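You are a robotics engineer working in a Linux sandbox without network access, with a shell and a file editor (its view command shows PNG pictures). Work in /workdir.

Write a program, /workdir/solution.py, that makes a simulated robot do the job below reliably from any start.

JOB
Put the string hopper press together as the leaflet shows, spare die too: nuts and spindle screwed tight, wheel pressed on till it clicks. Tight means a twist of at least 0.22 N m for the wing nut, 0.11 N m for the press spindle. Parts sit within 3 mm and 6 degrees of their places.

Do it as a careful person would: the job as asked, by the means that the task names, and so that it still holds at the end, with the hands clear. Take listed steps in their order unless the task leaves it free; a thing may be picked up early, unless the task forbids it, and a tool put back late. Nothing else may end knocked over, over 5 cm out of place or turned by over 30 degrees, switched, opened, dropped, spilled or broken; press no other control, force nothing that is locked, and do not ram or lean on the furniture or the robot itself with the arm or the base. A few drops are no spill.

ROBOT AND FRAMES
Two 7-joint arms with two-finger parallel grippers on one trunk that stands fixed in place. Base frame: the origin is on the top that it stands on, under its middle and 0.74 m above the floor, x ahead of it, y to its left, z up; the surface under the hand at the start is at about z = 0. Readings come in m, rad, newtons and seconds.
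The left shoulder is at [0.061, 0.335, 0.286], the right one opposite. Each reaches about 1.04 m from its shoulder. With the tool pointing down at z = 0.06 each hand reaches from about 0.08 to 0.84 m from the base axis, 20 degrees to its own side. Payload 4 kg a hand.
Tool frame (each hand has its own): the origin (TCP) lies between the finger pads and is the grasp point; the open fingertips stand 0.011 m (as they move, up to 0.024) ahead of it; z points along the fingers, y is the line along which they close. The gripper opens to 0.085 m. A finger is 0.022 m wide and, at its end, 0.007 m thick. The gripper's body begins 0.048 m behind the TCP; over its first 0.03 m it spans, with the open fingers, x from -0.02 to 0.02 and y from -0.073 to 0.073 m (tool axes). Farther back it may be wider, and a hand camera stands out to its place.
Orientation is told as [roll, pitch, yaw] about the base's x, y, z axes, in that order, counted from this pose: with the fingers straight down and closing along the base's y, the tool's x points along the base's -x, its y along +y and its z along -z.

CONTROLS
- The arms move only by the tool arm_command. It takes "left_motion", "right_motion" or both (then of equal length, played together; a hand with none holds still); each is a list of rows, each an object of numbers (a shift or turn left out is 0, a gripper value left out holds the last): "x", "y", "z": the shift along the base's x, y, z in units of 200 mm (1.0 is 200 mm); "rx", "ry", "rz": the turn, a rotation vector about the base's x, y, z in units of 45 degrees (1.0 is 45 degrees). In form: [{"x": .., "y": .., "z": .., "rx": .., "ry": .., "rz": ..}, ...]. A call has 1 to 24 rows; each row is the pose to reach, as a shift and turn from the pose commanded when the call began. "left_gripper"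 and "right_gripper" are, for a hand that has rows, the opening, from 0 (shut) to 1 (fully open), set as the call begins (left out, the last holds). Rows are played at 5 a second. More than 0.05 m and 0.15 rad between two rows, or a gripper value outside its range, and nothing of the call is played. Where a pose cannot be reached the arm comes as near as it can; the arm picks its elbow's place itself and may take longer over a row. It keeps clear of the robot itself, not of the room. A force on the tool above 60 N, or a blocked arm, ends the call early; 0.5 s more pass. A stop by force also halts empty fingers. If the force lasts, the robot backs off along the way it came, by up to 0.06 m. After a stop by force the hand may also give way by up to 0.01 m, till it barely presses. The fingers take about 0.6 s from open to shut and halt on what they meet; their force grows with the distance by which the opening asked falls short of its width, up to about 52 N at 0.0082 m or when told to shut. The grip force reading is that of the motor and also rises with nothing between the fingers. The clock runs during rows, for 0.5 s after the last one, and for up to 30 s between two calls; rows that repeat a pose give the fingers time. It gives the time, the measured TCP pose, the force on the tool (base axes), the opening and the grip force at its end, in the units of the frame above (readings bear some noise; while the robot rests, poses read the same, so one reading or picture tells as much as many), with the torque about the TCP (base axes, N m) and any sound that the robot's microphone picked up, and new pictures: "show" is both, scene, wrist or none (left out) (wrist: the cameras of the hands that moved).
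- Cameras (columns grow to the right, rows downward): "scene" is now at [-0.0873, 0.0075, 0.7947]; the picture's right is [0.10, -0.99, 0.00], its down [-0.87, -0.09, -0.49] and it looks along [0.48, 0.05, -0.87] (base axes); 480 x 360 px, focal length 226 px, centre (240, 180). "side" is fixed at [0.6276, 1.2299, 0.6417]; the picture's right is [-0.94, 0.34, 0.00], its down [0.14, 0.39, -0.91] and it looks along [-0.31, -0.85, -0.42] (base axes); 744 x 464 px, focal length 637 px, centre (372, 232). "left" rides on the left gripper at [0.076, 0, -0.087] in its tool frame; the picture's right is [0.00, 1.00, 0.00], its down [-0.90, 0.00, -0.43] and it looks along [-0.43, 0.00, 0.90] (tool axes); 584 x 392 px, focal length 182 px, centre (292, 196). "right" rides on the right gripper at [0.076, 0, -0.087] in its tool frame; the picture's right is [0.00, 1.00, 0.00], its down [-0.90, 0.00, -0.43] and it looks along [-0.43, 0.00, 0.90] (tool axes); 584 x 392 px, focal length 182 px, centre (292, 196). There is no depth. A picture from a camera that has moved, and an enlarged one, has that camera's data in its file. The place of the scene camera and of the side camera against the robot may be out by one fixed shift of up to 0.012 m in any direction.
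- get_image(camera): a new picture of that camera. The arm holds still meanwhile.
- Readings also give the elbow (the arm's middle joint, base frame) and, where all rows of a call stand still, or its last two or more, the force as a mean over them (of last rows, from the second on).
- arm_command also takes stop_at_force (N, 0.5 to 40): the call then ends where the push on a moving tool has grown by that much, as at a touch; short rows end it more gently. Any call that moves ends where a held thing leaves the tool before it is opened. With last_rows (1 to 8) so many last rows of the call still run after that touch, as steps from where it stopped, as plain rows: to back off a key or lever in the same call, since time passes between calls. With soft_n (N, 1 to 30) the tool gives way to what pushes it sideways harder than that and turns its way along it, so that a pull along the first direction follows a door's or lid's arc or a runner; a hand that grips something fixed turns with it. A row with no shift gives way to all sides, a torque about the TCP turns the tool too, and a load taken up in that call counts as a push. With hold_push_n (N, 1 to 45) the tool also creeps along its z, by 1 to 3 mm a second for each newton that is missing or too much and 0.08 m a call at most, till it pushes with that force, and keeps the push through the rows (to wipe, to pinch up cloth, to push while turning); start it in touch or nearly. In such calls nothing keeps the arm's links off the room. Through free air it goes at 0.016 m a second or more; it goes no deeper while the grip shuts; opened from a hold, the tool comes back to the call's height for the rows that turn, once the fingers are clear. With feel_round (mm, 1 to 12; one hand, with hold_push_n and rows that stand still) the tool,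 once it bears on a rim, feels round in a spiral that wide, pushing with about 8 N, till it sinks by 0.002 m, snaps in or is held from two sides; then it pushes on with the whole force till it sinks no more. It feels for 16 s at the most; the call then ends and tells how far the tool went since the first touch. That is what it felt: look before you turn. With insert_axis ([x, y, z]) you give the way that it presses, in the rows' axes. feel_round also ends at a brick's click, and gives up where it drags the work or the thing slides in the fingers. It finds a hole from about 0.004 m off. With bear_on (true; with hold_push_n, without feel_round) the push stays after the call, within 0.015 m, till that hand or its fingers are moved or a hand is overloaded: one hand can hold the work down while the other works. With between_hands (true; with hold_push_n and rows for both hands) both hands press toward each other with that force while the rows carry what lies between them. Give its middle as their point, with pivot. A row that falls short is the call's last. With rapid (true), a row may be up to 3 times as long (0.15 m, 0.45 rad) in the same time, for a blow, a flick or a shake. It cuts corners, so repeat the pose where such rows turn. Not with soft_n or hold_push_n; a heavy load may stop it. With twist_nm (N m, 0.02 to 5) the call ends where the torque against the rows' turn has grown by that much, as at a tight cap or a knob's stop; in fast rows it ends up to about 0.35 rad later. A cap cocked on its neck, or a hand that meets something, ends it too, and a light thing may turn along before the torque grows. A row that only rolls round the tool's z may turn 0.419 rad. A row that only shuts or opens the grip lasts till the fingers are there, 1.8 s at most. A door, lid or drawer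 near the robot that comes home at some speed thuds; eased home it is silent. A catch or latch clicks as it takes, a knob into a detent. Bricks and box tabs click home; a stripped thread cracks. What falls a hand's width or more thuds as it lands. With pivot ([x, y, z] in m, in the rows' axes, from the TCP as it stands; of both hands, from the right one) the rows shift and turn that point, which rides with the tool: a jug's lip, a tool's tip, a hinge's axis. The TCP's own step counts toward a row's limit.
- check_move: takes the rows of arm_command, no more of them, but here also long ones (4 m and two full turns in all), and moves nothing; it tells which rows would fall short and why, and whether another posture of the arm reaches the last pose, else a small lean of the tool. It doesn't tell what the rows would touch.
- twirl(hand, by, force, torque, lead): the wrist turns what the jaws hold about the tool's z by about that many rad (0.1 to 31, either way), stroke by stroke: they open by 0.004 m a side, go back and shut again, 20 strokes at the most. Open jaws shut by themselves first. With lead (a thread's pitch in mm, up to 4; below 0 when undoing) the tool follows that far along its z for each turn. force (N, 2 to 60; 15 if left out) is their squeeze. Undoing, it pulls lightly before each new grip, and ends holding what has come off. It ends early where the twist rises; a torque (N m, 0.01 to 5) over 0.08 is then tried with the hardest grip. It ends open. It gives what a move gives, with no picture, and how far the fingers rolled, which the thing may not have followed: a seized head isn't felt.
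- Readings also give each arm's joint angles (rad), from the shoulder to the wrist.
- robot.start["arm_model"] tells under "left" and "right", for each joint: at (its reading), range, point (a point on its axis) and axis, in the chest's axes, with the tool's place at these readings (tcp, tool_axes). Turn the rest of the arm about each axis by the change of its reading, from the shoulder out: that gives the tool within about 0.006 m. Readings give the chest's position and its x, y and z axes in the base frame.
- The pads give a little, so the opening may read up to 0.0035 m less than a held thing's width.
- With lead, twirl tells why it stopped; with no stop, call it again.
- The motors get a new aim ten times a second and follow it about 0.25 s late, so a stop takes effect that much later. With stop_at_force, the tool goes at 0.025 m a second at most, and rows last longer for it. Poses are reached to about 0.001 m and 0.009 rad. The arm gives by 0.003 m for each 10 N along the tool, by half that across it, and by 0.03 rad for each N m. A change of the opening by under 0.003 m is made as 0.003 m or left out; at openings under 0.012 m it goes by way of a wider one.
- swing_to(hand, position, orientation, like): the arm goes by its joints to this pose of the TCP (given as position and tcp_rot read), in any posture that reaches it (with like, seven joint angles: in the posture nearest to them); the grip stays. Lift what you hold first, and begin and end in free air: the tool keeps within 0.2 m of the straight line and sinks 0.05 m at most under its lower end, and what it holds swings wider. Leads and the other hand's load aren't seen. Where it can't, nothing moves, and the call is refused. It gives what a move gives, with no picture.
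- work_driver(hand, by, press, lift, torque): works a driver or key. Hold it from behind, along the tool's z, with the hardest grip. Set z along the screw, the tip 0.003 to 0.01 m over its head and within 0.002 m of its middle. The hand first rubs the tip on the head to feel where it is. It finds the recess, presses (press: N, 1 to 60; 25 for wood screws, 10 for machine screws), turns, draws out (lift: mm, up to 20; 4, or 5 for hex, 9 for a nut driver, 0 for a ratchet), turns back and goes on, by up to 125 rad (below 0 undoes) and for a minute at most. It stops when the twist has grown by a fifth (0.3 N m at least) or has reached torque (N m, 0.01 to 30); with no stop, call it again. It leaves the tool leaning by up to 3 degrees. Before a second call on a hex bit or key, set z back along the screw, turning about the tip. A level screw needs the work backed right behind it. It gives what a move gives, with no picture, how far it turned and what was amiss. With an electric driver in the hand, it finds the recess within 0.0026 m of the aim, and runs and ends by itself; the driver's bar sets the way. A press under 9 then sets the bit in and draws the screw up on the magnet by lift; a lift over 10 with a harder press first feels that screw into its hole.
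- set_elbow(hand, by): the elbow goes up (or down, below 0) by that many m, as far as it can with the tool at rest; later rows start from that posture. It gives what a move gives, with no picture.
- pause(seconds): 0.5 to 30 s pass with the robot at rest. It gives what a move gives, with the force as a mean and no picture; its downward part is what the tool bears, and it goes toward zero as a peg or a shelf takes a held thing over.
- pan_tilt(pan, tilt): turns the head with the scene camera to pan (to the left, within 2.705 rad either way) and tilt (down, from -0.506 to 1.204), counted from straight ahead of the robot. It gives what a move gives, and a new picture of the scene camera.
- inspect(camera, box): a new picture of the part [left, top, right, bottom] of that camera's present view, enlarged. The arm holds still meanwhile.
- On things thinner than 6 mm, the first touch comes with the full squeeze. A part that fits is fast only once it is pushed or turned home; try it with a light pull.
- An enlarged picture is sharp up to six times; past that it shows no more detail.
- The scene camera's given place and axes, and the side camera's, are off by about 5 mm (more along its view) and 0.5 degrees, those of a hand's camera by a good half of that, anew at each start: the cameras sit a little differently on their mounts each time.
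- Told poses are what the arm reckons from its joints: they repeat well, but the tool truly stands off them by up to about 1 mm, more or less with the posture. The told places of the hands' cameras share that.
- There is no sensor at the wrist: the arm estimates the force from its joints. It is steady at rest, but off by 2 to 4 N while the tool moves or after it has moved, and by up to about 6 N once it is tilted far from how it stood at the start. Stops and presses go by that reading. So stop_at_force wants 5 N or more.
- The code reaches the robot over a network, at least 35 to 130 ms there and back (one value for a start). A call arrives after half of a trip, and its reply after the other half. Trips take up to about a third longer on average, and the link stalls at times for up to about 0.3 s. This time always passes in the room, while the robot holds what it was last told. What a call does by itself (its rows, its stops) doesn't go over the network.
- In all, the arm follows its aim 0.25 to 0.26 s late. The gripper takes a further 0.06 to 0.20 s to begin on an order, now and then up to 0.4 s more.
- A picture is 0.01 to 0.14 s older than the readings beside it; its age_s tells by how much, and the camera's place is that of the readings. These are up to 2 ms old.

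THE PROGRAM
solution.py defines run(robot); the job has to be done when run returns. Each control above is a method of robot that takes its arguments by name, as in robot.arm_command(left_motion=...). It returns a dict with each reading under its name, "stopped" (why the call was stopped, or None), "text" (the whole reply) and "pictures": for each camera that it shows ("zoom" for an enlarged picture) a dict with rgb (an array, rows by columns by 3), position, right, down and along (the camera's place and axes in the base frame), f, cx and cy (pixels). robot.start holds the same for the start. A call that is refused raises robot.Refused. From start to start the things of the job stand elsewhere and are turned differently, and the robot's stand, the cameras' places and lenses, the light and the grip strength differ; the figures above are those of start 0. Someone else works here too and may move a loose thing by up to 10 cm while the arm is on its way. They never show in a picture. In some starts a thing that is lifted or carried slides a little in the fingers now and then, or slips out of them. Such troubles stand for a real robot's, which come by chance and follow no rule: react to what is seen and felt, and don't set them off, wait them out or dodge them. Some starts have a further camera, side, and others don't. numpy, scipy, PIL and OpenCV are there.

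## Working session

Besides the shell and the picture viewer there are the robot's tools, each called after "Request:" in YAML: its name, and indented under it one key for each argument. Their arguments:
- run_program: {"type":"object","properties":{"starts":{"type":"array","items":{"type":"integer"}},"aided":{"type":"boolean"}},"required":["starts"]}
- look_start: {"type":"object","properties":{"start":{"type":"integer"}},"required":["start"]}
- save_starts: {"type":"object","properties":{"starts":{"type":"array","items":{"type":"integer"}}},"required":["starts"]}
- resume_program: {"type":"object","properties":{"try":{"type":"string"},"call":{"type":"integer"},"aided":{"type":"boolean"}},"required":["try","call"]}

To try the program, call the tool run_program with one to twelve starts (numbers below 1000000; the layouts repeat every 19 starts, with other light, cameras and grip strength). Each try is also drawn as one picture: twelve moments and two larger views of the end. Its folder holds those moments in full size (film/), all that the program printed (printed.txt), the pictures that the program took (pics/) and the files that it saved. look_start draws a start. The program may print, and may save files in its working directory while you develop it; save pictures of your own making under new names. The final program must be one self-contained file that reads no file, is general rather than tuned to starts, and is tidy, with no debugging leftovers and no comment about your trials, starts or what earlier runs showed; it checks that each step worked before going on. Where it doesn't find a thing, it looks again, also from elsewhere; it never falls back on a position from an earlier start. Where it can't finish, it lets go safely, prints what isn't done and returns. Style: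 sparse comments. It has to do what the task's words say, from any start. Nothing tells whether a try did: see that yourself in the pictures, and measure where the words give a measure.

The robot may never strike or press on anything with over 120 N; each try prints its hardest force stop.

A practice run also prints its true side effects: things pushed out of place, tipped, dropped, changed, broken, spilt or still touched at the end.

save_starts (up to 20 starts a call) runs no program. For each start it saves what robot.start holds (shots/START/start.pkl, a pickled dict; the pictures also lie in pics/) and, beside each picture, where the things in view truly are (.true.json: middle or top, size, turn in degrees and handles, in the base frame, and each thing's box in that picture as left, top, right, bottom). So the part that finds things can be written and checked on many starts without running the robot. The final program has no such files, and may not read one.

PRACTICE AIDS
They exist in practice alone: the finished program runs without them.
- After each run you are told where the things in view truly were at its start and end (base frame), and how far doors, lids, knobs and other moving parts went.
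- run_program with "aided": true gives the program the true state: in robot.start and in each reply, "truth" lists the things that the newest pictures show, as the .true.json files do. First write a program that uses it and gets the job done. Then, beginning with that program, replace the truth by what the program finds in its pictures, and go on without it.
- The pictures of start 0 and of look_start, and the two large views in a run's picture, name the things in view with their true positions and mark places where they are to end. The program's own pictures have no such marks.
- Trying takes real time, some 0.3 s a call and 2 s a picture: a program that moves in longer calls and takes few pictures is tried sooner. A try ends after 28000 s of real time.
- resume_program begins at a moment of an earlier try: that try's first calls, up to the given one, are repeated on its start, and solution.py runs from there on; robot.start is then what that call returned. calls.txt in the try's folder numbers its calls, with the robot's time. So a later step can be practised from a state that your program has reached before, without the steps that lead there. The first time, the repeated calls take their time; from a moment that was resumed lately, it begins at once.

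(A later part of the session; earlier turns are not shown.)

```bash
cd /workdir; wc -l dev/src/*; cat dev/build.sh dev/resume.sh; cat dev/src/00_head.py dev/src/10_shapes.py dev/src/20_body.py dev/src/30_motion.py
```

```text
  101 dev/src/00_head.py
  250 dev/src/10_shapes.py
  161 dev/src/20_body.py
  247 dev/src/30_motion.py
  207 dev/src/40_vision.py
  177 dev/src/45_search.py
  189 dev/src/50_grips.py
  138 dev/src/60_cell.py
  209 dev/src/70_handling.py
  108 dev/src/80_job.py
 1787 total
#!/bin/bash
# usage: build.sh [extra files...]
cd /workdir; cat dev/src/*.py "$@" > solution.py; python3 -m py_compile solution.py
#!/bin/bash
# usage: resume.sh runs/X call [extra]
cd /workdir; python3 -c "
import base64,zlib
print('RESUME =',base64.b64encode(zlib.compress(open('$1/s/$2.pkl','rb').read())))" > /tmp/resume.py; shift; shift
dev/build.sh dev/trace.py /tmp/resume.py "$@"
"""Assembles the string hopper press in the order of its leaflet.

Parts are found and measured by fitting models of their shapes to the edges in
the hand cameras' pictures. Grips and arm postures are chosen against the same
models, and every step is checked by sight or by feel before the next begins.
"""
from dataclasses import dataclass
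from functools import cached_property, lru_cache

import cv2
import numpy as np
from scipy import ndimage
from scipy.optimize import least_squares
from scipy.sparse.csgraph import dijkstra
from scipy.spatial.distance import cdist
from scipy.spatial.transform import Rotation

MM = 1e-3
DEG = np.pi / 180
X, Y, Z = np.eye(3)
DOWN = np.diag([-1.0, 1.0, -1.0])
HANDS = ("left", "right")


class Setback(Exception):
    """An attempt did not work out and may be tried afresh."""


class Astray(Setback):
    """A thing is not where it was believed to be."""

    def __init__(self, thing, why):
        super().__init__(f"the {thing.shape.name} {why}")
        self.thing = thing


# ---------------------------------------------------------------- geometry

def norm(v):
    return np.sqrt(np.einsum("...i,...i", v, v))


def unit(v):
    return v / np.maximum(norm(v), 1e-12)[..., None]


def turn(rotvec):
    return Rotation.from_rotvec(rotvec).as_matrix()


def rotvec(R):
    return Rotation.from_matrix(R).as_rotvec()


def frame(p=(0, 0, 0), R=np.eye(3)):
    T = np.eye(4)
    T[:3, :3], T[:3, 3] = R, p
    return T


def spin(angle):
    return frame(R=turn(angle * Z))


def inverse(T):
    return np.linalg.inv(T)


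def carry(T, points):
    return points @ np.swapaxes(T[..., :3, :3], -1, -2) + (T[:3, 3] if T.ndim == 2 else T[..., None, :3, 3])


def shifted(T, offset):
    T = T.copy()
    T[..., :3, 3] += offset
    return T


def twisted(T, twist, about):
    R = turn(twist[3:])
    return frame(about + twist[:3] - R @ about, R) @ T


def swing_between(a, b):
    """The least rotation that takes direction a to direction b."""
    axis = np.cross(a, b)
    return turn(unit(axis) * np.arctan2(norm(axis), a @ b))


def angle_between(a, b):
    return np.arctan2(norm(np.cross(a, b)), (a * b).sum(-1))


def heading(angle):
    return np.array([np.cos(angle), np.sin(angle), 0.0])


def along(a, b, step):
    n = max(1, int(round(norm(b - a) / step)))
    return a + (np.arange(n)[:, None] + 0.5) / n * (b - a)


# ------------------------------------------------------------------ shapes

class Solid:
    """A body made from a polygon, with a distance field of that polygon."""

    def __init__(self, polygon, pose):
        self.polygon = np.array(polygon, float) * MM
        self.pose, self.unpose = pose, inverse(pose)
        self.sides = list(zip(self.polygon, np.roll(self.polygon, -1, 0)))
        ways = unit(np.roll(self.polygon, -1, 0) - self.polygon)
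        self.corners = self.polygon[(ways * np.roll(ways, 1, 0)).sum(1) < np.cos(25 * DEG)]

    @cached_property
    def field(self):
        lo, hi = self.polygon.min(0) - 0.02, self.polygon.max(0) + 0.02
        cell = max((hi - lo).max() / 500, 0.2 * MM)
        grid = np.stack(np.meshgrid(*(np.arange(a, b + cell, cell) for a, b in zip(lo, hi)), indexing="ij"), -1)
        gap, inside = np.full(grid.shape[:2], np.inf), np.zeros(grid.shape[:2], bool)
        for a, b in self.sides:
            rel, side = grid - a, b - a
            if isinstance(self, Prism) or a[0] > 0 or b[0] > 0:
                share = np.clip(rel @ side / (side @ side), 0, 1)
                gap = np.minimum(gap, norm(rel - share[..., None] * side))
            if side[1]:
                crosses = (rel[..., 1] < 0) != (rel[..., 1] < side[1])
                inside ^= crosses & (rel[..., 0] + 1e-9 < rel[..., 1] * side[0] / side[1])
        return lo, cell, np.where(inside, -gap, gap)

    def planar(self, u, v):
        lo, cell, field = self.field
        i, j = (u - lo[0]) / cell, (v - lo[1]) / cell
        ci, cj = np.clip(i, 0, field.shape[0] - 1), np.clip(j, 0, field.shape[1] - 1)
        return field[(ci + 0.5).astype(int), (cj + 0.5).astype(int)] + cell * np.hypot(i - ci, j - cj)

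    def blocks(self, points, eye):
        """Whether this body lies between each point and the eye."""
        points, eye = carry(self.unpose, points), carry(self.unpose, eye)
        rays = unit(eye - points)
        slopes = 1 / np.where(np.abs(rays) < 1e-9, 1e-9, rays)
        a, b = (self.box[0] - points) * slopes, (self.box[1] - points) * slopes
        near = np.maximum(np.minimum(a, b).max(1), 0)
        far = np.minimum(np.maximum(a, b).min(1), norm(eye - points))
        hit = far > near
        if hit.any():
            t = near[hit, None] + (far - near)[hit, None] * np.linspace(0.1, 0.98, 28) ** 1.5
            hit[hit] = self.distance(points[hit, None] + t[..., None] * rays[hit, None]).min(1) < -0.25 * MM
        return hit


class Lathe(Solid):
    """A (radius, height) profile in mm, counterclockwise, revolved about z."""

    def __init__(self, profile, at=(0, 0, 0)):
        super().__init__(profile, frame(np.array(at) * MM))
        r, (z0, z1) = self.polygon[:, 0].max(), (self.polygon[:, 1].min(), self.polygon[:, 1].max())
        self.box = np.array([[-r, -r, z0], [r, r, z1]])

    def distance(self, p):
        return self.planar(np.hypot(p[..., 0], p[..., 1]), p[..., 2])

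    def creases(self, step):
        for r, z in self.corners[self.corners[:, 0] > 0]:
            a = np.linspace(0, 2 * np.pi, max(8, int(2 * np.pi * r / step)), endpoint=False)
            yield np.c_[r * np.cos(a), r * np.sin(a), z + 0 * a], np.c_[-np.sin(a), np.cos(a), 0 * a]

    def contours(self, eye, step):
        for (r0, z0), (r1, z1) in self.sides:
            if z1 - z0 > 1.6 * MM:
                cosine = (r0 + (r1 - r0) / (z1 - z0) * (eye[2] - z0)) / max(np.hypot(*eye[:2]), 1e-9)
                for sign in (-1, 1) if abs(cosine) < 1 else ():
                    out = heading(np.arctan2(eye[1], eye[0]) + sign * np.arccos(cosine))
                    yield line(r0 * out + z0 * Z, r1 * out + z1 * Z, step)


class Prism(Solid):
    """An outline in mm, drawn out from z0 to z1."""

    def __init__(self, outline, z0, z1, pose=np.eye(4)):
        super().__init__(outline, pose)
        self.box = np.c_[[self.polygon.min(0), self.polygon.max(0)], [z0 * MM, z1 * MM]]

    def distance(self, p):
        flat = self.planar(p[..., 0], p[..., 1])
        high = np.maximum(self.box[0, 2] - p[..., 2], p[..., 2] - self.box[1, 2])
        return np.minimum(np.maximum(flat, high), 0) + np.hypot(np.maximum(flat, 0), np.maximum(high, 0))

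    def contours(self, eye, step):
        return ()

    def creases(self, step):
        z0, z1 = self.box[:, 2]
        for a, b in self.sides:
            for z in (z0, z1):
                yield line(np.r_[a, z], np.r_[b, z], step)
        for a in self.corners if z1 - z0 > 6 * MM else ():
            yield line(np.r_[a, z0], np.r_[a, z1], step)


def line(a, b, step):
    points = along(a, b, step)
    return points, np.tile(unit(b - a), (len(points), 1))


def block(x0, x1, y0, y1, z0, z1):
    return Prism([(x0, y0), (x1, y0), (x1, y1), (x0, y1)], z0, z1)


def sleeve(bore, outer, z0, z1, chamfer, at=(0, 0, 0)):
    c = chamfer
    return Lathe([(bore + c, z0), (outer, z0), (outer, z1), (bore + c, z1), (bore, z1 - c), (bore, z0 + c)], at)


def rod(radius, z0, z1, at):
    return Lathe([(0, z0), (radius, z0), (radius, z1), (0, z1)], at)


class Shape:
    """Solids in a part's own frame: z is up and 0 at its foot, as it is fitted.

    order is its symmetry about z, 0 for round things; a reversible one is the same upside down.
    """

    def __init__(self, name, solids, colour=None, order=0, reversible=False):
        self.name, self.solids, self.colour, self.order = name, solids, colour, order
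        self.reversible = reversible
        self.cloud = self.edges(np.array([1.0, 0, 0]), 3 * MM)[0]
        self.box = np.array([self.cloud.min(0), self.cloud.max(0)])
        self.middle = self.box.mean(0) * ([1, 1, 1] if order == 1 else Z)
        self.height = self.box[1, 2]
        self.radius = norm(self.cloud - self.middle).max()

    @lru_cache(maxsize=None)
    def creases(self, step):
        runs = [(carry(s.pose, p), t @ s.pose[:3, :3].T) for s in self.solids for p, t in s.creases(step)]
        return tuple(map(np.concatenate, zip(*runs)))

    def edges(self, eye, step):
        """Points and directions, about step apart, of the creases and of the contours as seen from eye."""
        runs = [(carry(s.pose, p), t @ s.pose[:3, :3].T) for s in self.solids for p, t in s.contours(carry(s.unpose, eye), step)]
        return tuple(map(np.concatenate, zip(self.creases(1.15 ** round(np.log(step) / np.log(1.15))), *runs)))

    def alike(self, steps=24):
        """The moves that leave the shape looking the same."""
        n = self.order or steps
        moves = np.array([spin(2 * np.pi * i / n) for i in range(n)])
        over = frame(self.height * Z, turn(np.pi * Y))
        return np.r_[moves, over @ moves] if self.reversible else moves

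    @cached_property
    def balls(self):
        """A row of balls (x, y, z, radius) that covers the shape."""
        size = np.ptp(self.box, axis=0)
        way = np.eye(3)[size.argmax()] * size.max() / 2
        centres = along(self.middle - way, self.middle + way, np.median(size) / 2)
        gaps = norm(self.cloud[:, None] - centres)
        owner = gaps.argmin(1)
        return np.c_[centres, [gaps[owner == i, i].max(initial=0.01) for i in range(len(centres))]]


UPRIGHT_PLANE = frame(R=turn(90 * DEG * X))
POST_X, POST_Y, PLATE_TOP = 80, 30, 18
SPARE_AT = (-60, -50)
POST = [(0, 18), (5.95, 18), (5.95, 162), (3.9, 165.3), (3.9, 181), (3.05, 182), (0, 182)]
CUP = [(0, 0), (25.9, 0), (25.9, 12), (29.5, 12), (29.5, 17.7), (23.4, 17.7), (22.5, 16.8), (22.5, 2.8), (0, 2.8)]
WING = [(8.5, 2.6), (11.9, 3.1), (20.8, 14.1), (19.4, 21.1), (16.8, 23), (11.4, 21.8), (6.3, 12)]
LOBES = [(27.6 + 1.2 * np.cos(8 * a)) * heading(a)[:2] for a in np.arange(64) * np.pi / 32]

STAND = Shape("press stand", [
    block(-109.3, 109.3, -89.3, 89.3, 6, PLATE_TOP),
    Lathe([(36.2, 18), (39.7, 18), (39.7, 23.8), (36.2, 23.8)], (0, POST_Y, 0)),
    Lathe([(27, 18), (30.7, 18), (30.7, 23.8), (27, 23.8)], (*SPARE_AT, 0)),
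    Lathe(POST, (-POST_X, POST_Y, 0)), Lathe(POST, (POST_X, POST_Y, 0))], "red", 1)
DISH = Shape("catch dish", [
    Lathe([(0, 0), (34.4, 0), (34.4, 7.2), (50, 17.7), (49.7, 18.6), (33.6, 7.8), (33.6, 0.8), (0, 0.8)])], "steel")
STAR_DIE = Shape("star die", [Lathe(CUP)], "copper")
NOODLE_DIE = Shape("noodle die", [Lathe(CUP)], "brass")
SHORT_SPACER = Shape("short spacer", [sleeve(6.5, 11, 0, 40, 1)], "steel", reversible=True)
LONG_SPACER = Shape("long spacer", [sleeve(6.5, 11, 0, 80, 1)], "steel", reversible=True)
BRACKET = Shape("barrel bracket", [
    sleeve(26.4, 35.9, 0, 12, 1.5), block(34, 70, -10.8, 10.8, 0, 12), block(-70, -34, -10.8, 10.8, 0, 12),
    sleeve(6.5, 12.9, 0, 12, 1.4, (POST_X, 0, 0)), sleeve(6.5, 12.9, 0, 12, 1.4, (-POST_X, 0, 0))], "red", 2)
BARREL = Shape("barrel", [
    Lathe([(18.3, 0), (20.8, 0), (21.8, 1), (21.8, 14), (25.35, 14), (25.35, 62), (19.7, 62), (18.4, 60.7)])], "brass")
PISTON = Shape("piston", [
    Lathe([(0, 0), (16.7, 0), (17.7, 1), (17.7, 36), (25.4, 36), (25.4, 50), (0, 50)]), rod(9, 49, 51.5, (0, 0, 0))], "wood")
BRIDGE = Shape("top bridge", [
    sleeve(5, 14.9, 0, 16, 1.2), block(11, 71, -9.8, 9.8, 0, 16), block(-71, -11, -9.8, 9.8, 0, 16),
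    sleeve(6.4, 12.9, 0, 16, 1.4, (POST_X, 0, 0)), sleeve(6.4, 12.9, 0, 16, 1.4, (-POST_X, 0, 0))], "red", 2)
NUT = Shape("wing nut", [
    Lathe([(4.4, 0), (8.9, 0), (8.9, 12), (4.4, 12)]),
    Prism(WING, -1.8, 1.8, UPRIGHT_PLANE), Prism(WING, -1.8, 1.8, spin(np.pi) @ UPRIGHT_PLANE)], "brass", 2)
SPINDLE = Shape("press spindle", [
    Lathe([(0, 0), (3.3, 0), (4.2, 1), (4.2, 36), (14.9, 36), (14.9, 52), (3.75, 52), (3.75, 63.3), (3.05, 64), (0, 64)])], "steel")
WHEEL = Shape("hand wheel", [Prism(LOBES, 0, 14), Lathe([(0, 14), (23.8, 14), (19.8, 18), (0, 18)])], "black", 8)
SOCKET = Shape("socket", [Lathe([(4.8, 0), (11.9, 0), (11.9, 20.5), (6.1, 20.5), (4.8, 19.2)])])
SOCKET_AT = (-45, -200, 0)
MAT = Shape("mat", [block(-169.3, 169.3, -439.3, 439.3, -10, 0)], order=1)
FIXTURES = Shape("fixtures", [
    *(rod(6, 0, 12, (x, y, 0)) for x in (-120, -45) for y in (172, 234)),
    *(block(91, 139, y - 5, y + 5, 0, 12) for y in (-342, -238)),
    *(block(6, 44, y - 5, y + 5, 0, 12) for y in (-327, -253))], order=1)
LEAFLET = Shape("leaflet", [Prism([(180, -10), (390, -10), (390, 260), (325, 260)], -225, 225, UPRIGHT_PLANE)], order=1)
WALL = Shape("wall", [block(385, 600, -1200, 1200, -10, 1200), block(310, 390, 560, 1200, 100, 1200)], order=1)
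UNEXPLORED = Shape("unexplored", [block(130, 750, -800, 800, 0, 200), block(690, 750, -800, 800, 0, 900)], order=1)
MAT_TOP = 0.01
KIT = {BRACKET: 1, BRIDGE: 1, DISH: 1, STAR_DIE: 1, NOODLE_DIE: 1, BARREL: 1, PISTON: 1, WHEEL: 1, SPINDLE: 1,
       LONG_SPACER: 2, SHORT_SPACER: 2, NUT: 2}


@dataclass(eq=False)
class Thing:
    shape: Shape
    pose: np.ndarray

    @classmethod
    def about(cls, shape, middle, R):
        return cls(shape, frame(middle - R @ shape.middle, R))

    @property
    def middle(self):
        return carry(self.pose, self.shape.middle)

    @property
    def axis(self):
        return self.pose[:3, 2]

    @property
    def points(self):
        return carry(self.pose, self.shape.cloud)

    @property
    def bounds(self):
        half = np.abs(self.pose[:3, :3]) @ np.ptp(self.shape.box, axis=0) / 2
        return self.middle - half, self.middle + half

    def distance(self, points):
        local = carry(inverse(self.pose), points)
        return np.min([s.distance(carry(s.unpose, local)) for s in self.shape.solids], 0)

    def blocks(self, points, eye):
        hidden = np.zeros(len(points), bool)
        rays = unit(points - eye)
        near = norm(np.cross(self.middle - eye, rays)) < self.shape.radius
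        if near.any():
            back = inverse(self.pose)
            local, eye = carry(back, points[near]), carry(back, eye)
            hidden[near] = np.any([s.blocks(local, eye) for s in self.shape.solids], 0)
        return hidden


# -------------------------------------------------------- the robot's body
< truncated lines 375-478 >
....signs = np.sign(axes.sum(1))
        self.tool_at_zero = tool[:3, :3]
        self.shoulder = np.r_[points[0, :2], points[1, 2]]
        self.upper, self.fore, self.wrist = np.diff([*points[[1, 3, 5], 2], tool[2, 3]])

    def forward(self, q):
        """Tool poses, and a point and the axis of each joint, for rows of joint angles."""
        R, t = np.tile(np.eye(3), (len(q), 1, 1)), np.zeros((len(q), 3))
        points, axes = np.empty((2, len(q), 7, 3))
        for j, K in enumerate(self.cross):
            points[:, j], axes[:, j] = R @ self.points[j] + t, R @ self.axes[j]
            a = (q[:, j] - self.at[j])[:, None, None]
            R = R @ (np.eye(3) + np.sin(a) * K + (1 - np.cos(a)) * (K @ K))
            t = points[:, j] - R @ self.points[j]
        T = np.tile(np.eye(4), (len(q), 1, 1))
        T[:, :3, :3], T[:, :3, 3] = R, t
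        return T @ self.tool, points, axes

    def follow(self, q, goal, rounds=6):
        """The least change of each row of q that brings the tool to goal, and the miss."""
        for _ in range(rounds):
            T, points, axes = self.forward(q)
            miss = np.c_[goal[..., :3, 3] - T[:, :3, 3], 0.3 * rotvec(goal[..., :3, :3] @ T[:, :3, :3].transpose(0, 2, 1))]
            J = np.concatenate([np.cross(axes, T[:, None, :3, 3] - points), 0.3 * axes], 2)
            step = (J @ np.linalg.solve(J.transpose(0, 2, 1) @ J + 1e-4 * np.eye(6), miss[..., None]))[..., 0]
            q = q + step / np.maximum(1, np.abs(step).max(1) / 0.4)[:, None]
        return q, norm(miss)

    def postures(self, T, n=24):
        """Rough joint angles for tool poses T, all round the elbow's circle: (poses, 4n, 7), NaN if out of reach."""
        span = T[:, :3, 3] - self.wrist * T[:, :3, 2] - self.shoulder
        length, way = norm(span)[:, None, None], unit(span)[:, None]
        cosine = (self.upper ** 2 + length ** 2 - self.fore ** 2) / (2 * self.upper * length)
        sine = np.sqrt(np.where(np.abs(cosine) < 1, 1 - cosine ** 2, np.nan))
        side = unit(np.cross(way, Z + 1e-6 * X))
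        a = np.linspace(-0.62 * np.pi, 0.62 * np.pi, n)[None, :, None]
        upper = cosine * way + sine * (np.cos(a) * np.cross(side, way) + np.sin(a) * side)
        fore = (span[:, None] - self.upper * upper) / self.fore
        hinge = unit(np.cross(upper, fore))
        at_elbow = np.stack([np.cross(hinge, fore), hinge, fore], -2)
        q = np.empty((len(T), n, 2, 2, 7))
        q[..., :3] = zyz(np.stack([np.cross(hinge, upper), hinge, upper], -1))[:, :, :, None]
        q[..., 3] = angle_between(upper, fore)[:, :, None, None]
        q[..., 4:] = zyz(at_elbow @ (T[:, None, :3, :3] @ self.tool_at_zero.T))[:, :, None]
        return q.reshape(len(T), -1, 7) * self.signs

    def slack(self, q):
        return np.minimum(q - self.lo, self.hi - q).min(-1)

    def balls(self, q):
        """Tool poses and the balls of upper arm and forearm."""
        T, points, _ = self.forward(q)
        t = np.linspace(0, 1, 9)[1:, None]
        limbs = [points[:, a, None] + t * (points[:, b] - points[:, a])[:, None] for a, b in ((1, 3), (3, 5))]
        return T, np.concatenate([np.concatenate(limbs, 1), np.full((len(q), 16, 1), 0.055)], -1)


# ------------------------------------------------------------------ motion

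COARSE_HAND = np.concatenate([chain((0, 0, -0.01), (0, 0, -0.01), 0.055), chain((0, -0.03, -0.07), (0, 0.03, -0.07), 0.05),
                              chain((0.05, 0, -0.13), (0.05, 0, -0.13), 0.06), chain((0, 0, -0.13), (0, 0, -0.31), 0.05)])


def gap_to(things, balls, reach=0.04):
    """The least gap, up to reach, between each set of balls and the things, the table or the robot's body."""
    x, y, z, radius = np.ascontiguousarray(np.moveaxis(balls, -1, 0))
    gaps, pad = z - radius, radius + reach
    near = x - pad < BODY[:, 0].max() + BODY[:, 3].max()
    if near.any():
        gaps[near] = np.minimum(gaps[near], (cdist(balls[near][:, :3], BODY[:, :3]) - BODY[:, 3]).min(1) - radius[near])
    for thing in things:
        lo, hi = thing.bounds
        near = (z - pad < hi[2]) & (y + pad > lo[1]) & (y - pad < hi[1]) & (x + pad > lo[0]) & (x - pad < hi[0])
        if near.any():
            gaps[near] = np.minimum(gaps[near], thing.distance(balls[near][:, :3]) - radius[near])
    return np.minimum(gaps.min(-1), reach)


def rows_for(shift, rot, n):
    steps = np.linspace(0, 1, n + 1)[1:, None] * np.r_[shift / 0.2, rot / (45 * DEG)]
    return [dict(zip(("x", "y", "z", "rx", "ry", "rz"), map(float, s))) for s in steps]


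class Arm:
    """One arm: its readings, its moves and the search for clear postures and routes."""

    def __init__(self, cell, name):
        self.cell, self.name = cell, name
        self.links = Linkage(cell.robot.start, name)
        self.side = np.sign(self.links.shoulder[1])
        self.lens = cell.robot.start["pictures"][name]
        self.camera_error = np.eye(4)
        self.held = self.grip = self.rested = None
        self.rng = np.random.default_rng(0)

    @property
    def other(self):
        return next(a for a in self.cell.arms if a is not self)

    def reading(self, key):
        return self.cell.readings[f"{self.name}_{key}"]

    @property
    def tool(self):
        return frame(self.reading("position"), Rotation.from_euler("xyz", self.reading("tcp_rot")).as_matrix() @ DOWN)

    @property
    def joints(self):
        return np.array(self.reading("joint angles"))

    @property
    def opening(self):
        return self.reading("opening")

    @property
    def force(self):
        return np.array(self.reading("force"))

    @property
    def balls(self):
        """The hand and what it holds, in the tool frame."""
        hand = hand_balls(self.opening)
        return np.r_[hand, carry_balls(self.grip, self.held.shape.balls)] if self.held else hand

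    def body(self, q):
        T, limbs = self.links.balls(q)
        return T, np.concatenate([limbs, carry_balls(T, COARSE_HAND)], 1)

    def robot_in_sight(self):
        """Balls of the robot that may hide things from this arm's camera."""
        fingers = carry_balls(self.tool, before_camera(hand_balls(self.opening)))
        return np.concatenate([fingers, BODY, self.other.body(self.other.joints[None])[1][0]])

    def arm_gap(self, q, things, shy=True):
        """Clearance of the limbs from the things and the own hand, and if shy of the whole arm from the other one."""
        _, balls = self.body(q)
        gaps = [gap_to(things, balls[:, 3:16], 0.05) - 0.01, ball_gap(balls[:, 16:20], balls[:, :8])]
        if shy:
            gaps.append(ball_gap(balls, self.other.body(self.other.joints[None])[1][0][4:]) - 0.015)
        return np.min(gaps, 0)

    def travel_gap(self, q):
        things = self.cell.obstacles()
        return np.minimum(gap_to(things, carry_balls(self.links.forward(q)[0], self.balls)), self.arm_gap(q, things))

    def rate(self, strokes, start=None, sweep=0.0):
        """The cost of the best rough posture for each stroke of tool poses, and all postures' costs and angles."""
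        count, length = strokes.shape[:2]
        q = self.links.postures(strokes.reshape(-1, 4, 4)).reshape(count, length, -1, 7)
        slack = self.links.slack(q).min(1)
        fine = (slack > JOINT_MARGIN) & (np.abs(np.diff(q, axis=1)).max((1, 3), initial=0) < 0.9)
        fine &= np.abs(q[:, 0, :, 6]) < self.links.hi[6] - JOINT_MARGIN - sweep
        cost = (3 * np.maximum(0.35 - slack, 0) + 3 * np.maximum(0.4 - np.abs(q[..., 5]).min(1), 0)
                + 1.5 * np.maximum(np.abs(q[..., 1]).max(1) - 0.9, 0))
        if start is not None:
            change = np.abs(q[:, 0] - start)
            cost += 0.4 * change.max(-1) + 0.05 * change.sum(-1)
        cost = np.where(fine, cost, np.inf)
        return cost.min(1), cost, q[:, 0]

    def posture(self, stroke, start=None, sweep=0.0):
        """Joint angles at the stroke's first pose from which all of it is clear, or None."""
        _, cost, q = self.rate(stroke[None], self.joints if start is None else start, sweep)
        order = np.argsort(cost[0])[:24]
        order = order[np.isfinite(cost[0, order])]
        if not len(order):
            return None
        things, fine, q = self.cell.obstacles(), np.ones(len(order), bool), q[0, order]
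        for i, T in enumerate(stroke):
            q, miss = self.links.follow(q, T)
            fine &= (miss < 1e-3) & (self.links.slack(q) > 0.04) & (self.arm_gap(q, things, shy=False) > 0.012)
            first = q if i == 0 else first
        return first[fine.argmax()] if fine.any() else None

    def route(self, goal):
        """Postures that lead to goal by straight lines in joint space."""
        ends = np.array([self.joints, goal])
        margins = np.minimum(0.025, self.travel_gap(ends) - 0.004)

        def clear(a, b):
            q = np.linspace(a, b, int(np.abs(b - a).max() / 0.04) + 2)
            need = (margins + 0.04 * np.abs(q[:, None] - ends).max(-1)).min(1)
            return (self.travel_gap(q) > np.minimum(need, 0.025)).all()

        if clear(*ends):
            return [goal]
        T = self.links.forward(ends)[0]
        nodes = np.concatenate([self.links.follow(ends, shifted(T, lift * Z))[0] for lift in (0.03, 0.07, 0.14, 0.24)])
        for stray in (0.15, 0.3, 0.5, 0.9):
            share = self.rng.uniform(0, 1, (120, 1))
            q = ends[0] * (1 - share) + ends[1] * share + self.rng.normal(0, stray, (120, 7))
            via = self.links.forward(q)[0]
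            via[:, :3, 3] = T[0, :3, 3] * (1 - share) + T[1, :3, 3] * share + stray * self.rng.uniform((-0.4, -0.4, 0), (0.4, 0.4, 0.7), (120, 3))
            nodes = np.r_[nodes, self.links.follow(q, via, 3)[0]]
            nodes = nodes[(self.links.slack(nodes) > 0.05) & (self.travel_gap(nodes) > 0.025)]
            stops = np.r_[ends, nodes]
            height = self.links.forward(stops)[0][:, 2, 3] * (4 if self.held else 0)
            cost, checked = np.abs(stops[:, None] - stops).max(-1) + np.abs(height[:, None] - height) + 0.3, set()
            for _ in range(80):
                total, before = dijkstra(cost, indices=1, return_predecessors=True)
                if not np.isfinite(total[0]):
                    break
                path = [0]
                while path[-1] != 1:
                    path.append(before[path[-1]])
                for a, b in zip(path, path[1:]):
                    if (a, b) not in checked and not clear(stops[a], stops[b]):
                        cost[a, b] = cost[b, a] = 0
                        break
                    checked.add((a, b))
                else:
                    return list(stops[path[1:]])
        raise Setback(f"no clear way for the {self.name} arm")

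    def swing(self, goal, pose=None):
        """Go to the posture goal through free air; pose is the exact tool pose there."""
        todo = self.route(goal)
        while todo:
            start, q = self.joints, todo[0]
            T = self.links.forward(np.linspace(start, q, 12))[0]
            path, step = T[:, :3, 3], np.abs(q - start).max()
            stray = norm(path - np.linspace(path[0], path[-1], 12)).max()
            end = T[-1] if len(todo) > 1 or pose is None else pose
            if step < 0.3 or (stray < 0.12 and path[:, 2].min() > min(path[0, 2], path[-1, 2]) - 0.03):
                try:
                    self.check(self.call(
                        "swing_to", hand=self.name, position=end[:3, 3].tolist(), like=q.tolist(),
                        orientation=Rotation.from_matrix(end[:3, :3] @ DOWN).as_euler("xyz").tolist()))
                    todo.pop(0)
                    continue
                except self.cell.robot.Refused as refusal:
                    if step < 0.3:
                        raise Setback(f"swing refused: {refusal}") from None
            todo.insert(0, (start + q) / 2)

    def call(self, control, **arguments):
        reply = self.cell.call(control, **arguments)
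        if self.held:
            self.held.pose = self.tool @ self.grip
            if "left the tool" in (reply["stopped"] or ""):
                self.lose()
        return reply

    def lose(self):
        part, self.held = self.held, None
        raise Astray(part, "slipped out of the fingers")

    def check(self, reply):
        if reply["stopped"]:
            raise Setback(reply["stopped"])

    def command(self, rows, opening=None, **options):
        if opening is not None:
            options[f"{self.name}_gripper"] = float(np.clip(opening / FULL_OPENING, 0, 1))
        return self.call("arm_command", **{f"{self.name}_motion": rows}, **options)

    def step(self, shift, rot=np.zeros(3), speed=0.12, **options):
        """A straight move by shift and rot; the last reply."""
        n = int(np.ceil(max(norm(shift) / (0.2 * speed), norm(rot) / 0.12, 1)))
        calls = -(-n // 24)
        for _ in range(calls):
            reply = self.command(rows_for(shift / calls, rot / calls, -(-n // calls)), **options)
            if reply["stopped"]:
                break
        return reply

    def move(self, goal, **options):
        T = self.tool
        return self.step(goal[:3, 3] - T[:3, 3], rotvec(goal[:3, :3] @ T[:3, :3].T), **options)

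    def settle(self, goal):
        for slack in (1, 1.5, 2):
            T = self.tool
            if norm(goal[:3, 3] - T[:3, 3]) < 0.6 * slack * MM and norm(rotvec(goal[:3, :3] @ T[:3, :3].T)) < 0.35 * slack * DEG:
                break
            self.check(self.move(goal))

    def jaws(self, opening):
        self.command([{}], opening)

    def pixels(self, T, points):
        """Where the points fall in the picture with the tool at T, their depths, and which of them are in it."""
        local = carry(inverse(T @ frame(CAMERA_AT, CAMERA_AXES)), points)
        centre = np.array([self.lens["cx"], self.lens["cy"]])
        uv = centre + self.lens["f"] * local[:, :2] / np.maximum(local[:, 2:], 1e-3)
        return uv, local[:, 2], (local[:, 2] > 0.03) & (np.abs(uv - centre) < centre).all(1)

    def share_seen(self, T, points):
        hidden = behind(carry_balls(T, before_camera(self.balls)), points, carry(T, CAMERA_AT))
        return (self.pixels(T, points)[2] & ~hidden).mean()

    def look(self, points, margin=0.008):
        """An enlarged picture of the points, or None where they are out of sight."""
        uv, depth, inside = self.pixels(self.tool, points)
        if not inside.any():
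            return None
        size = np.array([self.lens["cx"], self.lens["cy"]]) * 2
        pad = self.lens["f"] * margin / np.median(depth[inside]) + 2
        lo, hi = uv[inside].min(0) - pad, uv[inside].max(0) + pad
        half = np.clip(((hi - lo) / size).max(), 0.168, 1) * size / 2
        middle = np.clip((lo + hi) / 2, half, size - half)
        box = np.round(np.r_[middle - half, middle + half]).astype(int).tolist()
        return View(self.cell.call("inspect", camera=self.name, box=box)["pictures"]["zoom"], self)
```

```bash
cd /workdir; cat dev/src/50_grips.py dev/src/60_cell.py
```

```text
# ------------------------------------------------------------------- grips

STANDOFF = 0.06
LIFT = 0.06
HOVER = 0.012
OVER_POSTS = 0.215


@dataclass
class Grip:
    """The tool's pose in a part's frame before and after the fingers shut, and the part's width there."""
    pose: np.ndarray
    shut: np.ndarray
    width: float
    cost: float
    axial: bool


@dataclass
class Place:
    """A seat at offset on its host. The part is free rise above it, and may be let go from slack above it."""
    host: Thing
    offset: np.ndarray
    rise: float = 0.0
    slack: float = 0.0
    axial: bool = False
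    sweep: float = 0.0
    attitude: np.ndarray = None
    arc: float = 2 * np.pi

    @property
    def pose(self):
        return self.host.pose @ self.offset

    def seats(self, shape, steps):
        """The poses in which the shape may end here."""
        n = 2 if shape in (BRACKET, BRIDGE) and self.host.shape is STAND else steps
        angles = wrap(2 * np.pi * np.arange(n) / n)
        part = Thing.about(shape, np.zeros(3), np.eye(3) if self.attitude is None else self.attitude)
        spins = np.array([spin(a) for a in angles[np.abs(angles) <= self.arc / 2]])
        seats = self.pose @ spins @ shifted(part.pose, -part.points[:, 2].min() * Z)
        return seats if self.attitude is None else np.r_[seats, seats @ spin(np.pi)]

    @property
    def on_stand(self):
        return self.host.shape not in (MAT, SOCKET)

    @property
    def top(self):
        """The height above the seat from which the way leads straight down."""
        return max(self.rise + HOVER, OVER_POSTS - self.pose[2, 3] if self.on_stand else LIFT)


@dataclass
class Plan:
    cost: float
    arm: Arm
    grip: Grip
    opening: float
    pick: np.ndarray
    posture: np.ndarray


def pinches(centre, width, depths, tilts=(0,), azimuth=0, leans=(0, 0), cost=0.0, axial=True):
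    """Grips whose fingertips reach past centre by each depth; a positive tilt has the camera on top."""
    for tilt in tilts:
        axes = [turn(azimuth * DEG * Z) @ turn(lean * DEG * X) @ DOWN @ turn(tilt * DEG * Y) for lean in leans]
        for rank, depth in enumerate(depths):
            poses = [frame(np.array(centre) * MM - (fingertip(width * MM) - depth * MM) * R[:, 2], R) for R in axes]
            yield Grip(*poses, width * MM, cost + 0.25 * rank + abs(tilt) * (0.006 if tilt > 0 else 0.014), axial and tilt == 0)


TILTS = range(-70, 91, 10)
DIE_GRIPS = [*pinches((0, 0, 15), 59, (7, 4), range(-30, 31, 15))]
LYING_NUT_GRIPS = [
    *pinches((0, 0, 16), 41.6, (5, 3.5, 2), range(-130, 131, 5), azimuth=90, cost=0.2, axial=False),
    *(g for centre, width, depths, lean, lean_most, cost in (
        ((0, 0, 10.7), 21.4, (5, 4), 90, 20, 0.2),  # foot of the hub against the wings
        ((0, 0, 6), 12, (-3.2,), 90, 0, 0.6),  # ends of the hub, above the wings
        ((-3.1, 0, 13), 35.4, (5, 3.5, 2), 40, 40, 0.6),  # cornerwise
        ((17.8, 0, 20.5), 12, (5, 3.5, 2), 33.5, 30, 1.0))  # one wing
      for side in (90, -90) for over in (lean, lean + 180)
      for g in pinches(centre, width, depths, range(side - lean_most, side + lean_most + 1, 10), 90, (over, over), cost))]
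GRIPS = {
    DISH: [g for side in (1, -1) for lean, cost in ((56, 0), (52, 0.3), (48, 0.7), (42, 1.4))
           for g in pinches((0, 44 * side, 14.2), 3, (5, 3), (0, -20, 20), leans=(-lean * side, -56 * side), cost=cost)],
    STAR_DIE: DIE_GRIPS,
    NOODLE_DIE: DIE_GRIPS,
    SHORT_SPACER: [*pinches((0, 0, 27), 22, (8, 4), TILTS), *pinches((0, 0, 20), 22, (8, 4), TILTS, cost=0.1)],
    LONG_SPACER: [*pinches((0, 0, 62), 22, (10, 5), TILTS), *pinches((0, 0, 45), 22, (8, 4), TILTS, cost=0.1)],
    BRACKET: [g for a in (45, -45, 38, -38, 52, -52) for g in pinches((0, 0, 6), 72, (8, 6), (0, 15), azimuth=a)],
    BARREL: [*pinches((0, 0, 46), 50.7, (12, 7), TILTS), *pinches((0, 0, 36), 50.7, (10, 6), TILTS, cost=0.1)],
    PISTON: [*pinches((0, 0, 43), 50.8, (9, 5.5), TILTS)],
    BRIDGE: [*pinches((0, 0, 8), 29.8, (9, 6), (0, 15, 30, -15))],
    NUT: [*pinches((0, 0, 6), 17.8, (4.5,)), *LYING_NUT_GRIPS],
    SPINDLE: [*pinches((0, 0, 44), 29.8, (8, 5), TILTS)],
    WHEEL: [g for a in (0, 22.5) for g in pinches((0, 0, 7), 56, (5.5, 3), range(-30, 31, 15), azimuth=a)]}


def backed(T, distance):
    return shifted(T, -distance * T[..., :3, 2])


def clearance(things, poses, opening):
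    return gap_to(things, carry_balls(poses, wary_hand(opening)), 0.008)


def crowding(gap):
    return np.where(gap > 0, 60 * (0.008 - gap), np.inf)


def pick_strokes(part, grip, opening, others):
    """The ways to take the part with this grip: tool poses from standoff to lifted, and their costs."""
    T = part.pose @ part.shape.alike() @ grip.pose
    slant = abs(grip.pose[2, 1]) if part.shape is DISH else 0
    T = T[(T[:, 2, 2] < 0.05) & (np.abs(T[:, 2, 1]) < slant + 0.45)]
    cost = 2 * np.abs(np.abs(T[:, 2, 1]) - slant)
    for way, gape in ((lambda T: [T], grip.width), (lambda T: [backed(T, d) for d in (0, 0.015, 0.035, STANDOFF)], opening),
                      (lambda T: [shifted(T, h * Z) for h in (0.02, 0.04, LIFT)], grip.width)):
        if len(T):
            cost = cost + crowding(clearance(others, np.array(way(T)), gape).min(0)) / 2
            T, cost = T[np.isfinite(cost)], cost[np.isfinite(cost)]
    return np.stack([backed(T, STANDOFF), T, shifted(T, LIFT * Z)], 1), cost


def release_opening(width):
    return min(width + 0.009, FULL_OPENING)


def place_strokes(shape, pose, width, place, others):
    """The ways to set a part down with the tool at pose in its frame: top, end and retreat, and their costs."""
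    seats = place.seats(shape, 24) @ pose
    seats = seats[(seats[:, 2, 2] < 0.05) & ((np.abs(seats[:, 2, 1]) < 0.45) | place.on_stand | (shape is DISH))]
    strokes, costs, top = [], [], place.top
    for early in np.unique([0, place.slack / 2, place.slack]):
        T, cost = shifted(seats, early * Z), np.full(len(seats), 0.6 * early / max(place.slack, MM))
        for way, gape in ((lambda T: [backed(T, d) for d in (0, 0.015, 0.035, STANDOFF)], release_opening(width)),
                          (lambda T: [shifted(T, h * Z) for h in np.arange(0, top - early + 0.012, 0.012)], width)):
            fine = np.isfinite(cost)
            if fine.any():
                cost[fine] += crowding(clearance(others, np.array(way(T[fine])), gape).min(0)) / 2
        fine = np.isfinite(cost)
        strokes.append(np.stack([shifted(seats, top * Z), T, backed(T, STANDOFF)], 1)[fine])
        costs.append(cost[fine])
        seats = seats[~fine]
    return np.concatenate(strokes), np.concatenate(costs)


def best_stroke(arm, strokes, costs, start, sweep=0.0):
    """The cheapest stroke that the arm can follow: its cost, poses and first posture, or None."""
    if len(strokes):
        total = costs + arm.rate(strokes, start, sweep)[0]
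        for i in np.argsort(total)[:6]:
            posture = arm.posture(strokes[i], start, sweep) if np.isfinite(total[i]) else None
            if posture is not None:
                return total[i], strokes[i], posture
    return None


def plan_move(arms, part, place, others):
    """The best arm and grip to take the part and set it in place without a change of grip, or None."""
    options = []
    for grip in GRIPS[part.shape]:
        if place.axial and not grip.axial:
            continue
        for spare in (0.018, 0.009):
            opening = min(grip.width + spare, FULL_OPENING)
            picks, pick_costs = pick_strokes(part, grip, opening, others)
            if len(picks):
                break
        else:
            continue
        puts, put_costs = place_strokes(part.shape, grip.shut, grip.width, place, others)
        for arm in arms if len(puts) else ():
            cost = (grip.cost + 0.3 * (spare < 0.01) + (pick_costs + arm.rate(picks, arm.joints)[0]).min()
                    + (put_costs + arm.rate(puts, None, place.sweep)[0]).min())
            if np.isfinite(cost):
                options.append((cost, arm, grip, opening, picks, pick_costs, puts, put_costs))
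    plans = []
    for _, arm, grip, opening, picks, pick_costs, puts, put_costs in sorted(options, key=lambda o: o[0])[:30]:
        pick = best_stroke(arm, picks, pick_costs, arm.joints)
        put = pick and best_stroke(arm, puts, put_costs, pick[2], place.sweep)
        if put:
            plans.append(Plan(grip.cost + pick[0] + put[0], arm, grip, opening, pick[1][1], pick[2]))
            if len(plans) == 5:
                break
    return min(plans, key=lambda p: p.cost, default=None)


# ---------------------------------------------------------------- the cell

def gaze(eye, yaw, lean=15 * DEG):
    """The tool pose that has the camera at eye, looking about straight down."""
    R = turn(yaw * Z) @ turn(lean * Y) @ DOWN
    return frame(np.array(eye) - R @ CAMERA_AT, R)


class Cell:
    """The robot and what it knows of the things round it."""

    def __init__(self, robot):
        self.robot, self.readings = robot, robot.start
        self.arms = [Arm(self, hand) for hand in HANDS]
        self.busy = set(self.arms)
        self.scenery = [Thing(UNEXPLORED, np.eye(4))]
        self.mat = self.socket = self.stand = None
        self.loose, self.fitted = [], []

    def call(self, control, **arguments):
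        reply = getattr(self.robot, control)(**arguments)
        if "left_position" in reply:
            self.readings = reply
        return reply

    def obstacles(self, but=None):
        return [t for t in (*self.scenery, self.stand, *self.fitted, *self.loose) if t is not None and t is not but]

    def reach(self, arm, poses):
        """Swing the arm to the handiest of the tool poses; whether there was one."""
        poses = poses[gap_to(self.obstacles(), carry_balls(poses, hand_balls(arm.opening))) > 0.02]
        best = best_stroke(arm, poses[:, None], np.zeros(len(poses)), arm.joints)
        if best:
            self.swing(arm, best[2], best[1][0])
        return bool(best)

    def swing(self, arm, posture, pose):
        if arm.other in self.busy:
            self.park(arm.other)
        self.busy.add(arm)
        arm.swing(posture, pose)

    def park(self, arm):
        poses = np.array([frame((0.3, 0.62 * arm.side, 0.42), turn(a * Z) @ DOWN) for a in np.arange(12) * np.pi / 6])
        best = best_stroke(arm, poses[:, None], np.zeros(len(poses)), arm.joints)
        if not best:
            raise Setback(f"no place to park the {arm.name} arm")
        arm.swing(best[2], best[1][0])
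        self.busy.discard(arm)

    def overview(self, arm, x, y):
        """A picture from above of the strip of table across y, or None."""
        if not self.reach(arm, np.array([gaze((x, y, 0.47), yaw * DEG) for yaw in (90, -90)])):
            return None
        return arm.look(np.array([(x + dx, y + dy, 0) for dx in (-0.28, 0.28) for dy in (-0.17, 0.17)]), 0)

    def survey(self, x=0.33, y=0.0):
        left, right = self.arms
        stops = [(right, -0.43), (right, -0.25), (right, -0.07), (left, 0.47), (left, 0.29), (left, 0.11)]
        views = [self.overview(arm, x, y + across) for arm, across in stops]
        return [v for v in views if v]

    def turning_views(self, arm):
        """Pictures of the stand from above with the hand turned three ways."""
        over = self.stand.pose[:3, 3] + 0.25 * Z
        poses = np.array([frame(over, turn(a * Z) @ DOWN) for a in np.arange(24) * np.pi / 12])
        _, cost, q = arm.rate(poses[:, None], arm.joints)
        cost = np.where(np.abs(q[..., 6]) > 1.5, cost, np.inf)
        i, j = np.unravel_index(cost.argmin(), cost.shape)
        self.swing(arm, arm.links.follow(q[i, j][None], poses[i])[0][0], poses[i])
        way = np.sign(arm.joints[6]) * arm.links.signs[6]
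        views = [arm.look(self.stand.points, 0.015)]
        for rise in (0.07, -0.07):
            arm.check(arm.command(rows_for(np.zeros(3), 2 * way * Z, 6)))
            arm.check(arm.step(rise * Z))
            views.append(arm.look(self.stand.points, 0.015))
        return views

    def on_bench(self, points):
        return (np.abs(carry(inverse(self.mat.pose), points)[:, :2]) < [0.36, 0.72]).all(1)

    def before_leaflet(self, points):
        return points[carry(inverse(self.mat.pose), points)[:, 0] < 0.18]

    def take_stock(self, shift=0.0):
        """Find the mat, the stand and the parts, and calibrate the hands' cameras."""
        views = self.survey(0.33 + shift, shift)
        self.mat = find_plate(MAT, "blue", views, MAT_TOP)
        self.stand = find_plate(STAND, "red", views, 0.028, self.before_leaflet)
        for arm in self.arms[::1 if self.arms[0] in self.busy else -1]:
            self.stand = calibrate(arm, self.stand, self.turning_views(arm))
        self.mat = fit(self.mat, views, spread((3, 3, 0), (0, 0, 0.3)), [self.stand]).thing
        self.socket = Thing(SOCKET, self.mat.pose @ frame(np.array(SOCKET_AT) * MM))
        self.scenery = [self.mat, self.socket, *(Thing(s, self.mat.pose) for s in (FIXTURES, LEAFLET, WALL))]
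        self.update(views, self.on_bench)

    def missing(self):
        have = [t.shape for t in (*self.loose, *self.fitted, *(a.held for a in self.arms if a.held))]
        return [shape for shape, count in KIT.items() for _ in range(count - have.count(shape))]

    def update(self, views, within, any_way=False):
        """Bring the loose parts in a region up to date with the views."""
        for part in [p for p in self.loose if within(p.middle[None])[0]]:
            seen = refine(part, views, self.obstacles(part))
            if seen.count > 30 and seen.score > SURE:
                part.pose = seen.thing.pose
            elif seen.count > 30:
                self.loose.remove(part)
        known = [t for t in self.obstacles() if t.shape is not WALL]
        for found in find_parts(self.missing(), views, known, within, any_way):
            if found.thing.shape in self.missing():
                self.loose.append(found.thing)

    def review(self, spot, radius=0.14, any_way=False):
        """Look again, from two sides, at what lies round the spot."""
        ring = np.array([spot * [1, 1, 0] + radius * heading(a) for a in np.arange(8) * np.pi / 4])
        arm, views = self.arms[int(spot[1] < 0)], []
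        arm.jaws(FULL_OPENING)
        for side in (-0.05, 0.05):
            eye = (np.clip(spot[0], 0.2, 0.5), spot[1] + side, 0.4)
            if self.reach(arm, np.array([gaze(eye, yaw * DEG) for yaw in range(0, 360, 30)])):
                views.append(arm.look(ring))
        if views:
            self.update(views, lambda p: self.on_bench(p) & (norm((p - spot)[:, :2]) < radius), any_way)

    def search(self, attempt):
        """Survey the whole bench again, from other places than before."""
        for arm in self.arms:
            arm.jaws(FULL_OPENING)
        shift = 0.06 * heading(2.4 * attempt)
        self.update(self.survey(0.3 + shift[0], self.mat.pose[1, 3] + shift[1]), self.on_bench, any_way=True)

    def move_stand(self, pose):
        change = pose @ inverse(self.stand.pose)
        for thing in (self.stand, *self.fitted):
            thing.pose = change @ thing.pose
```

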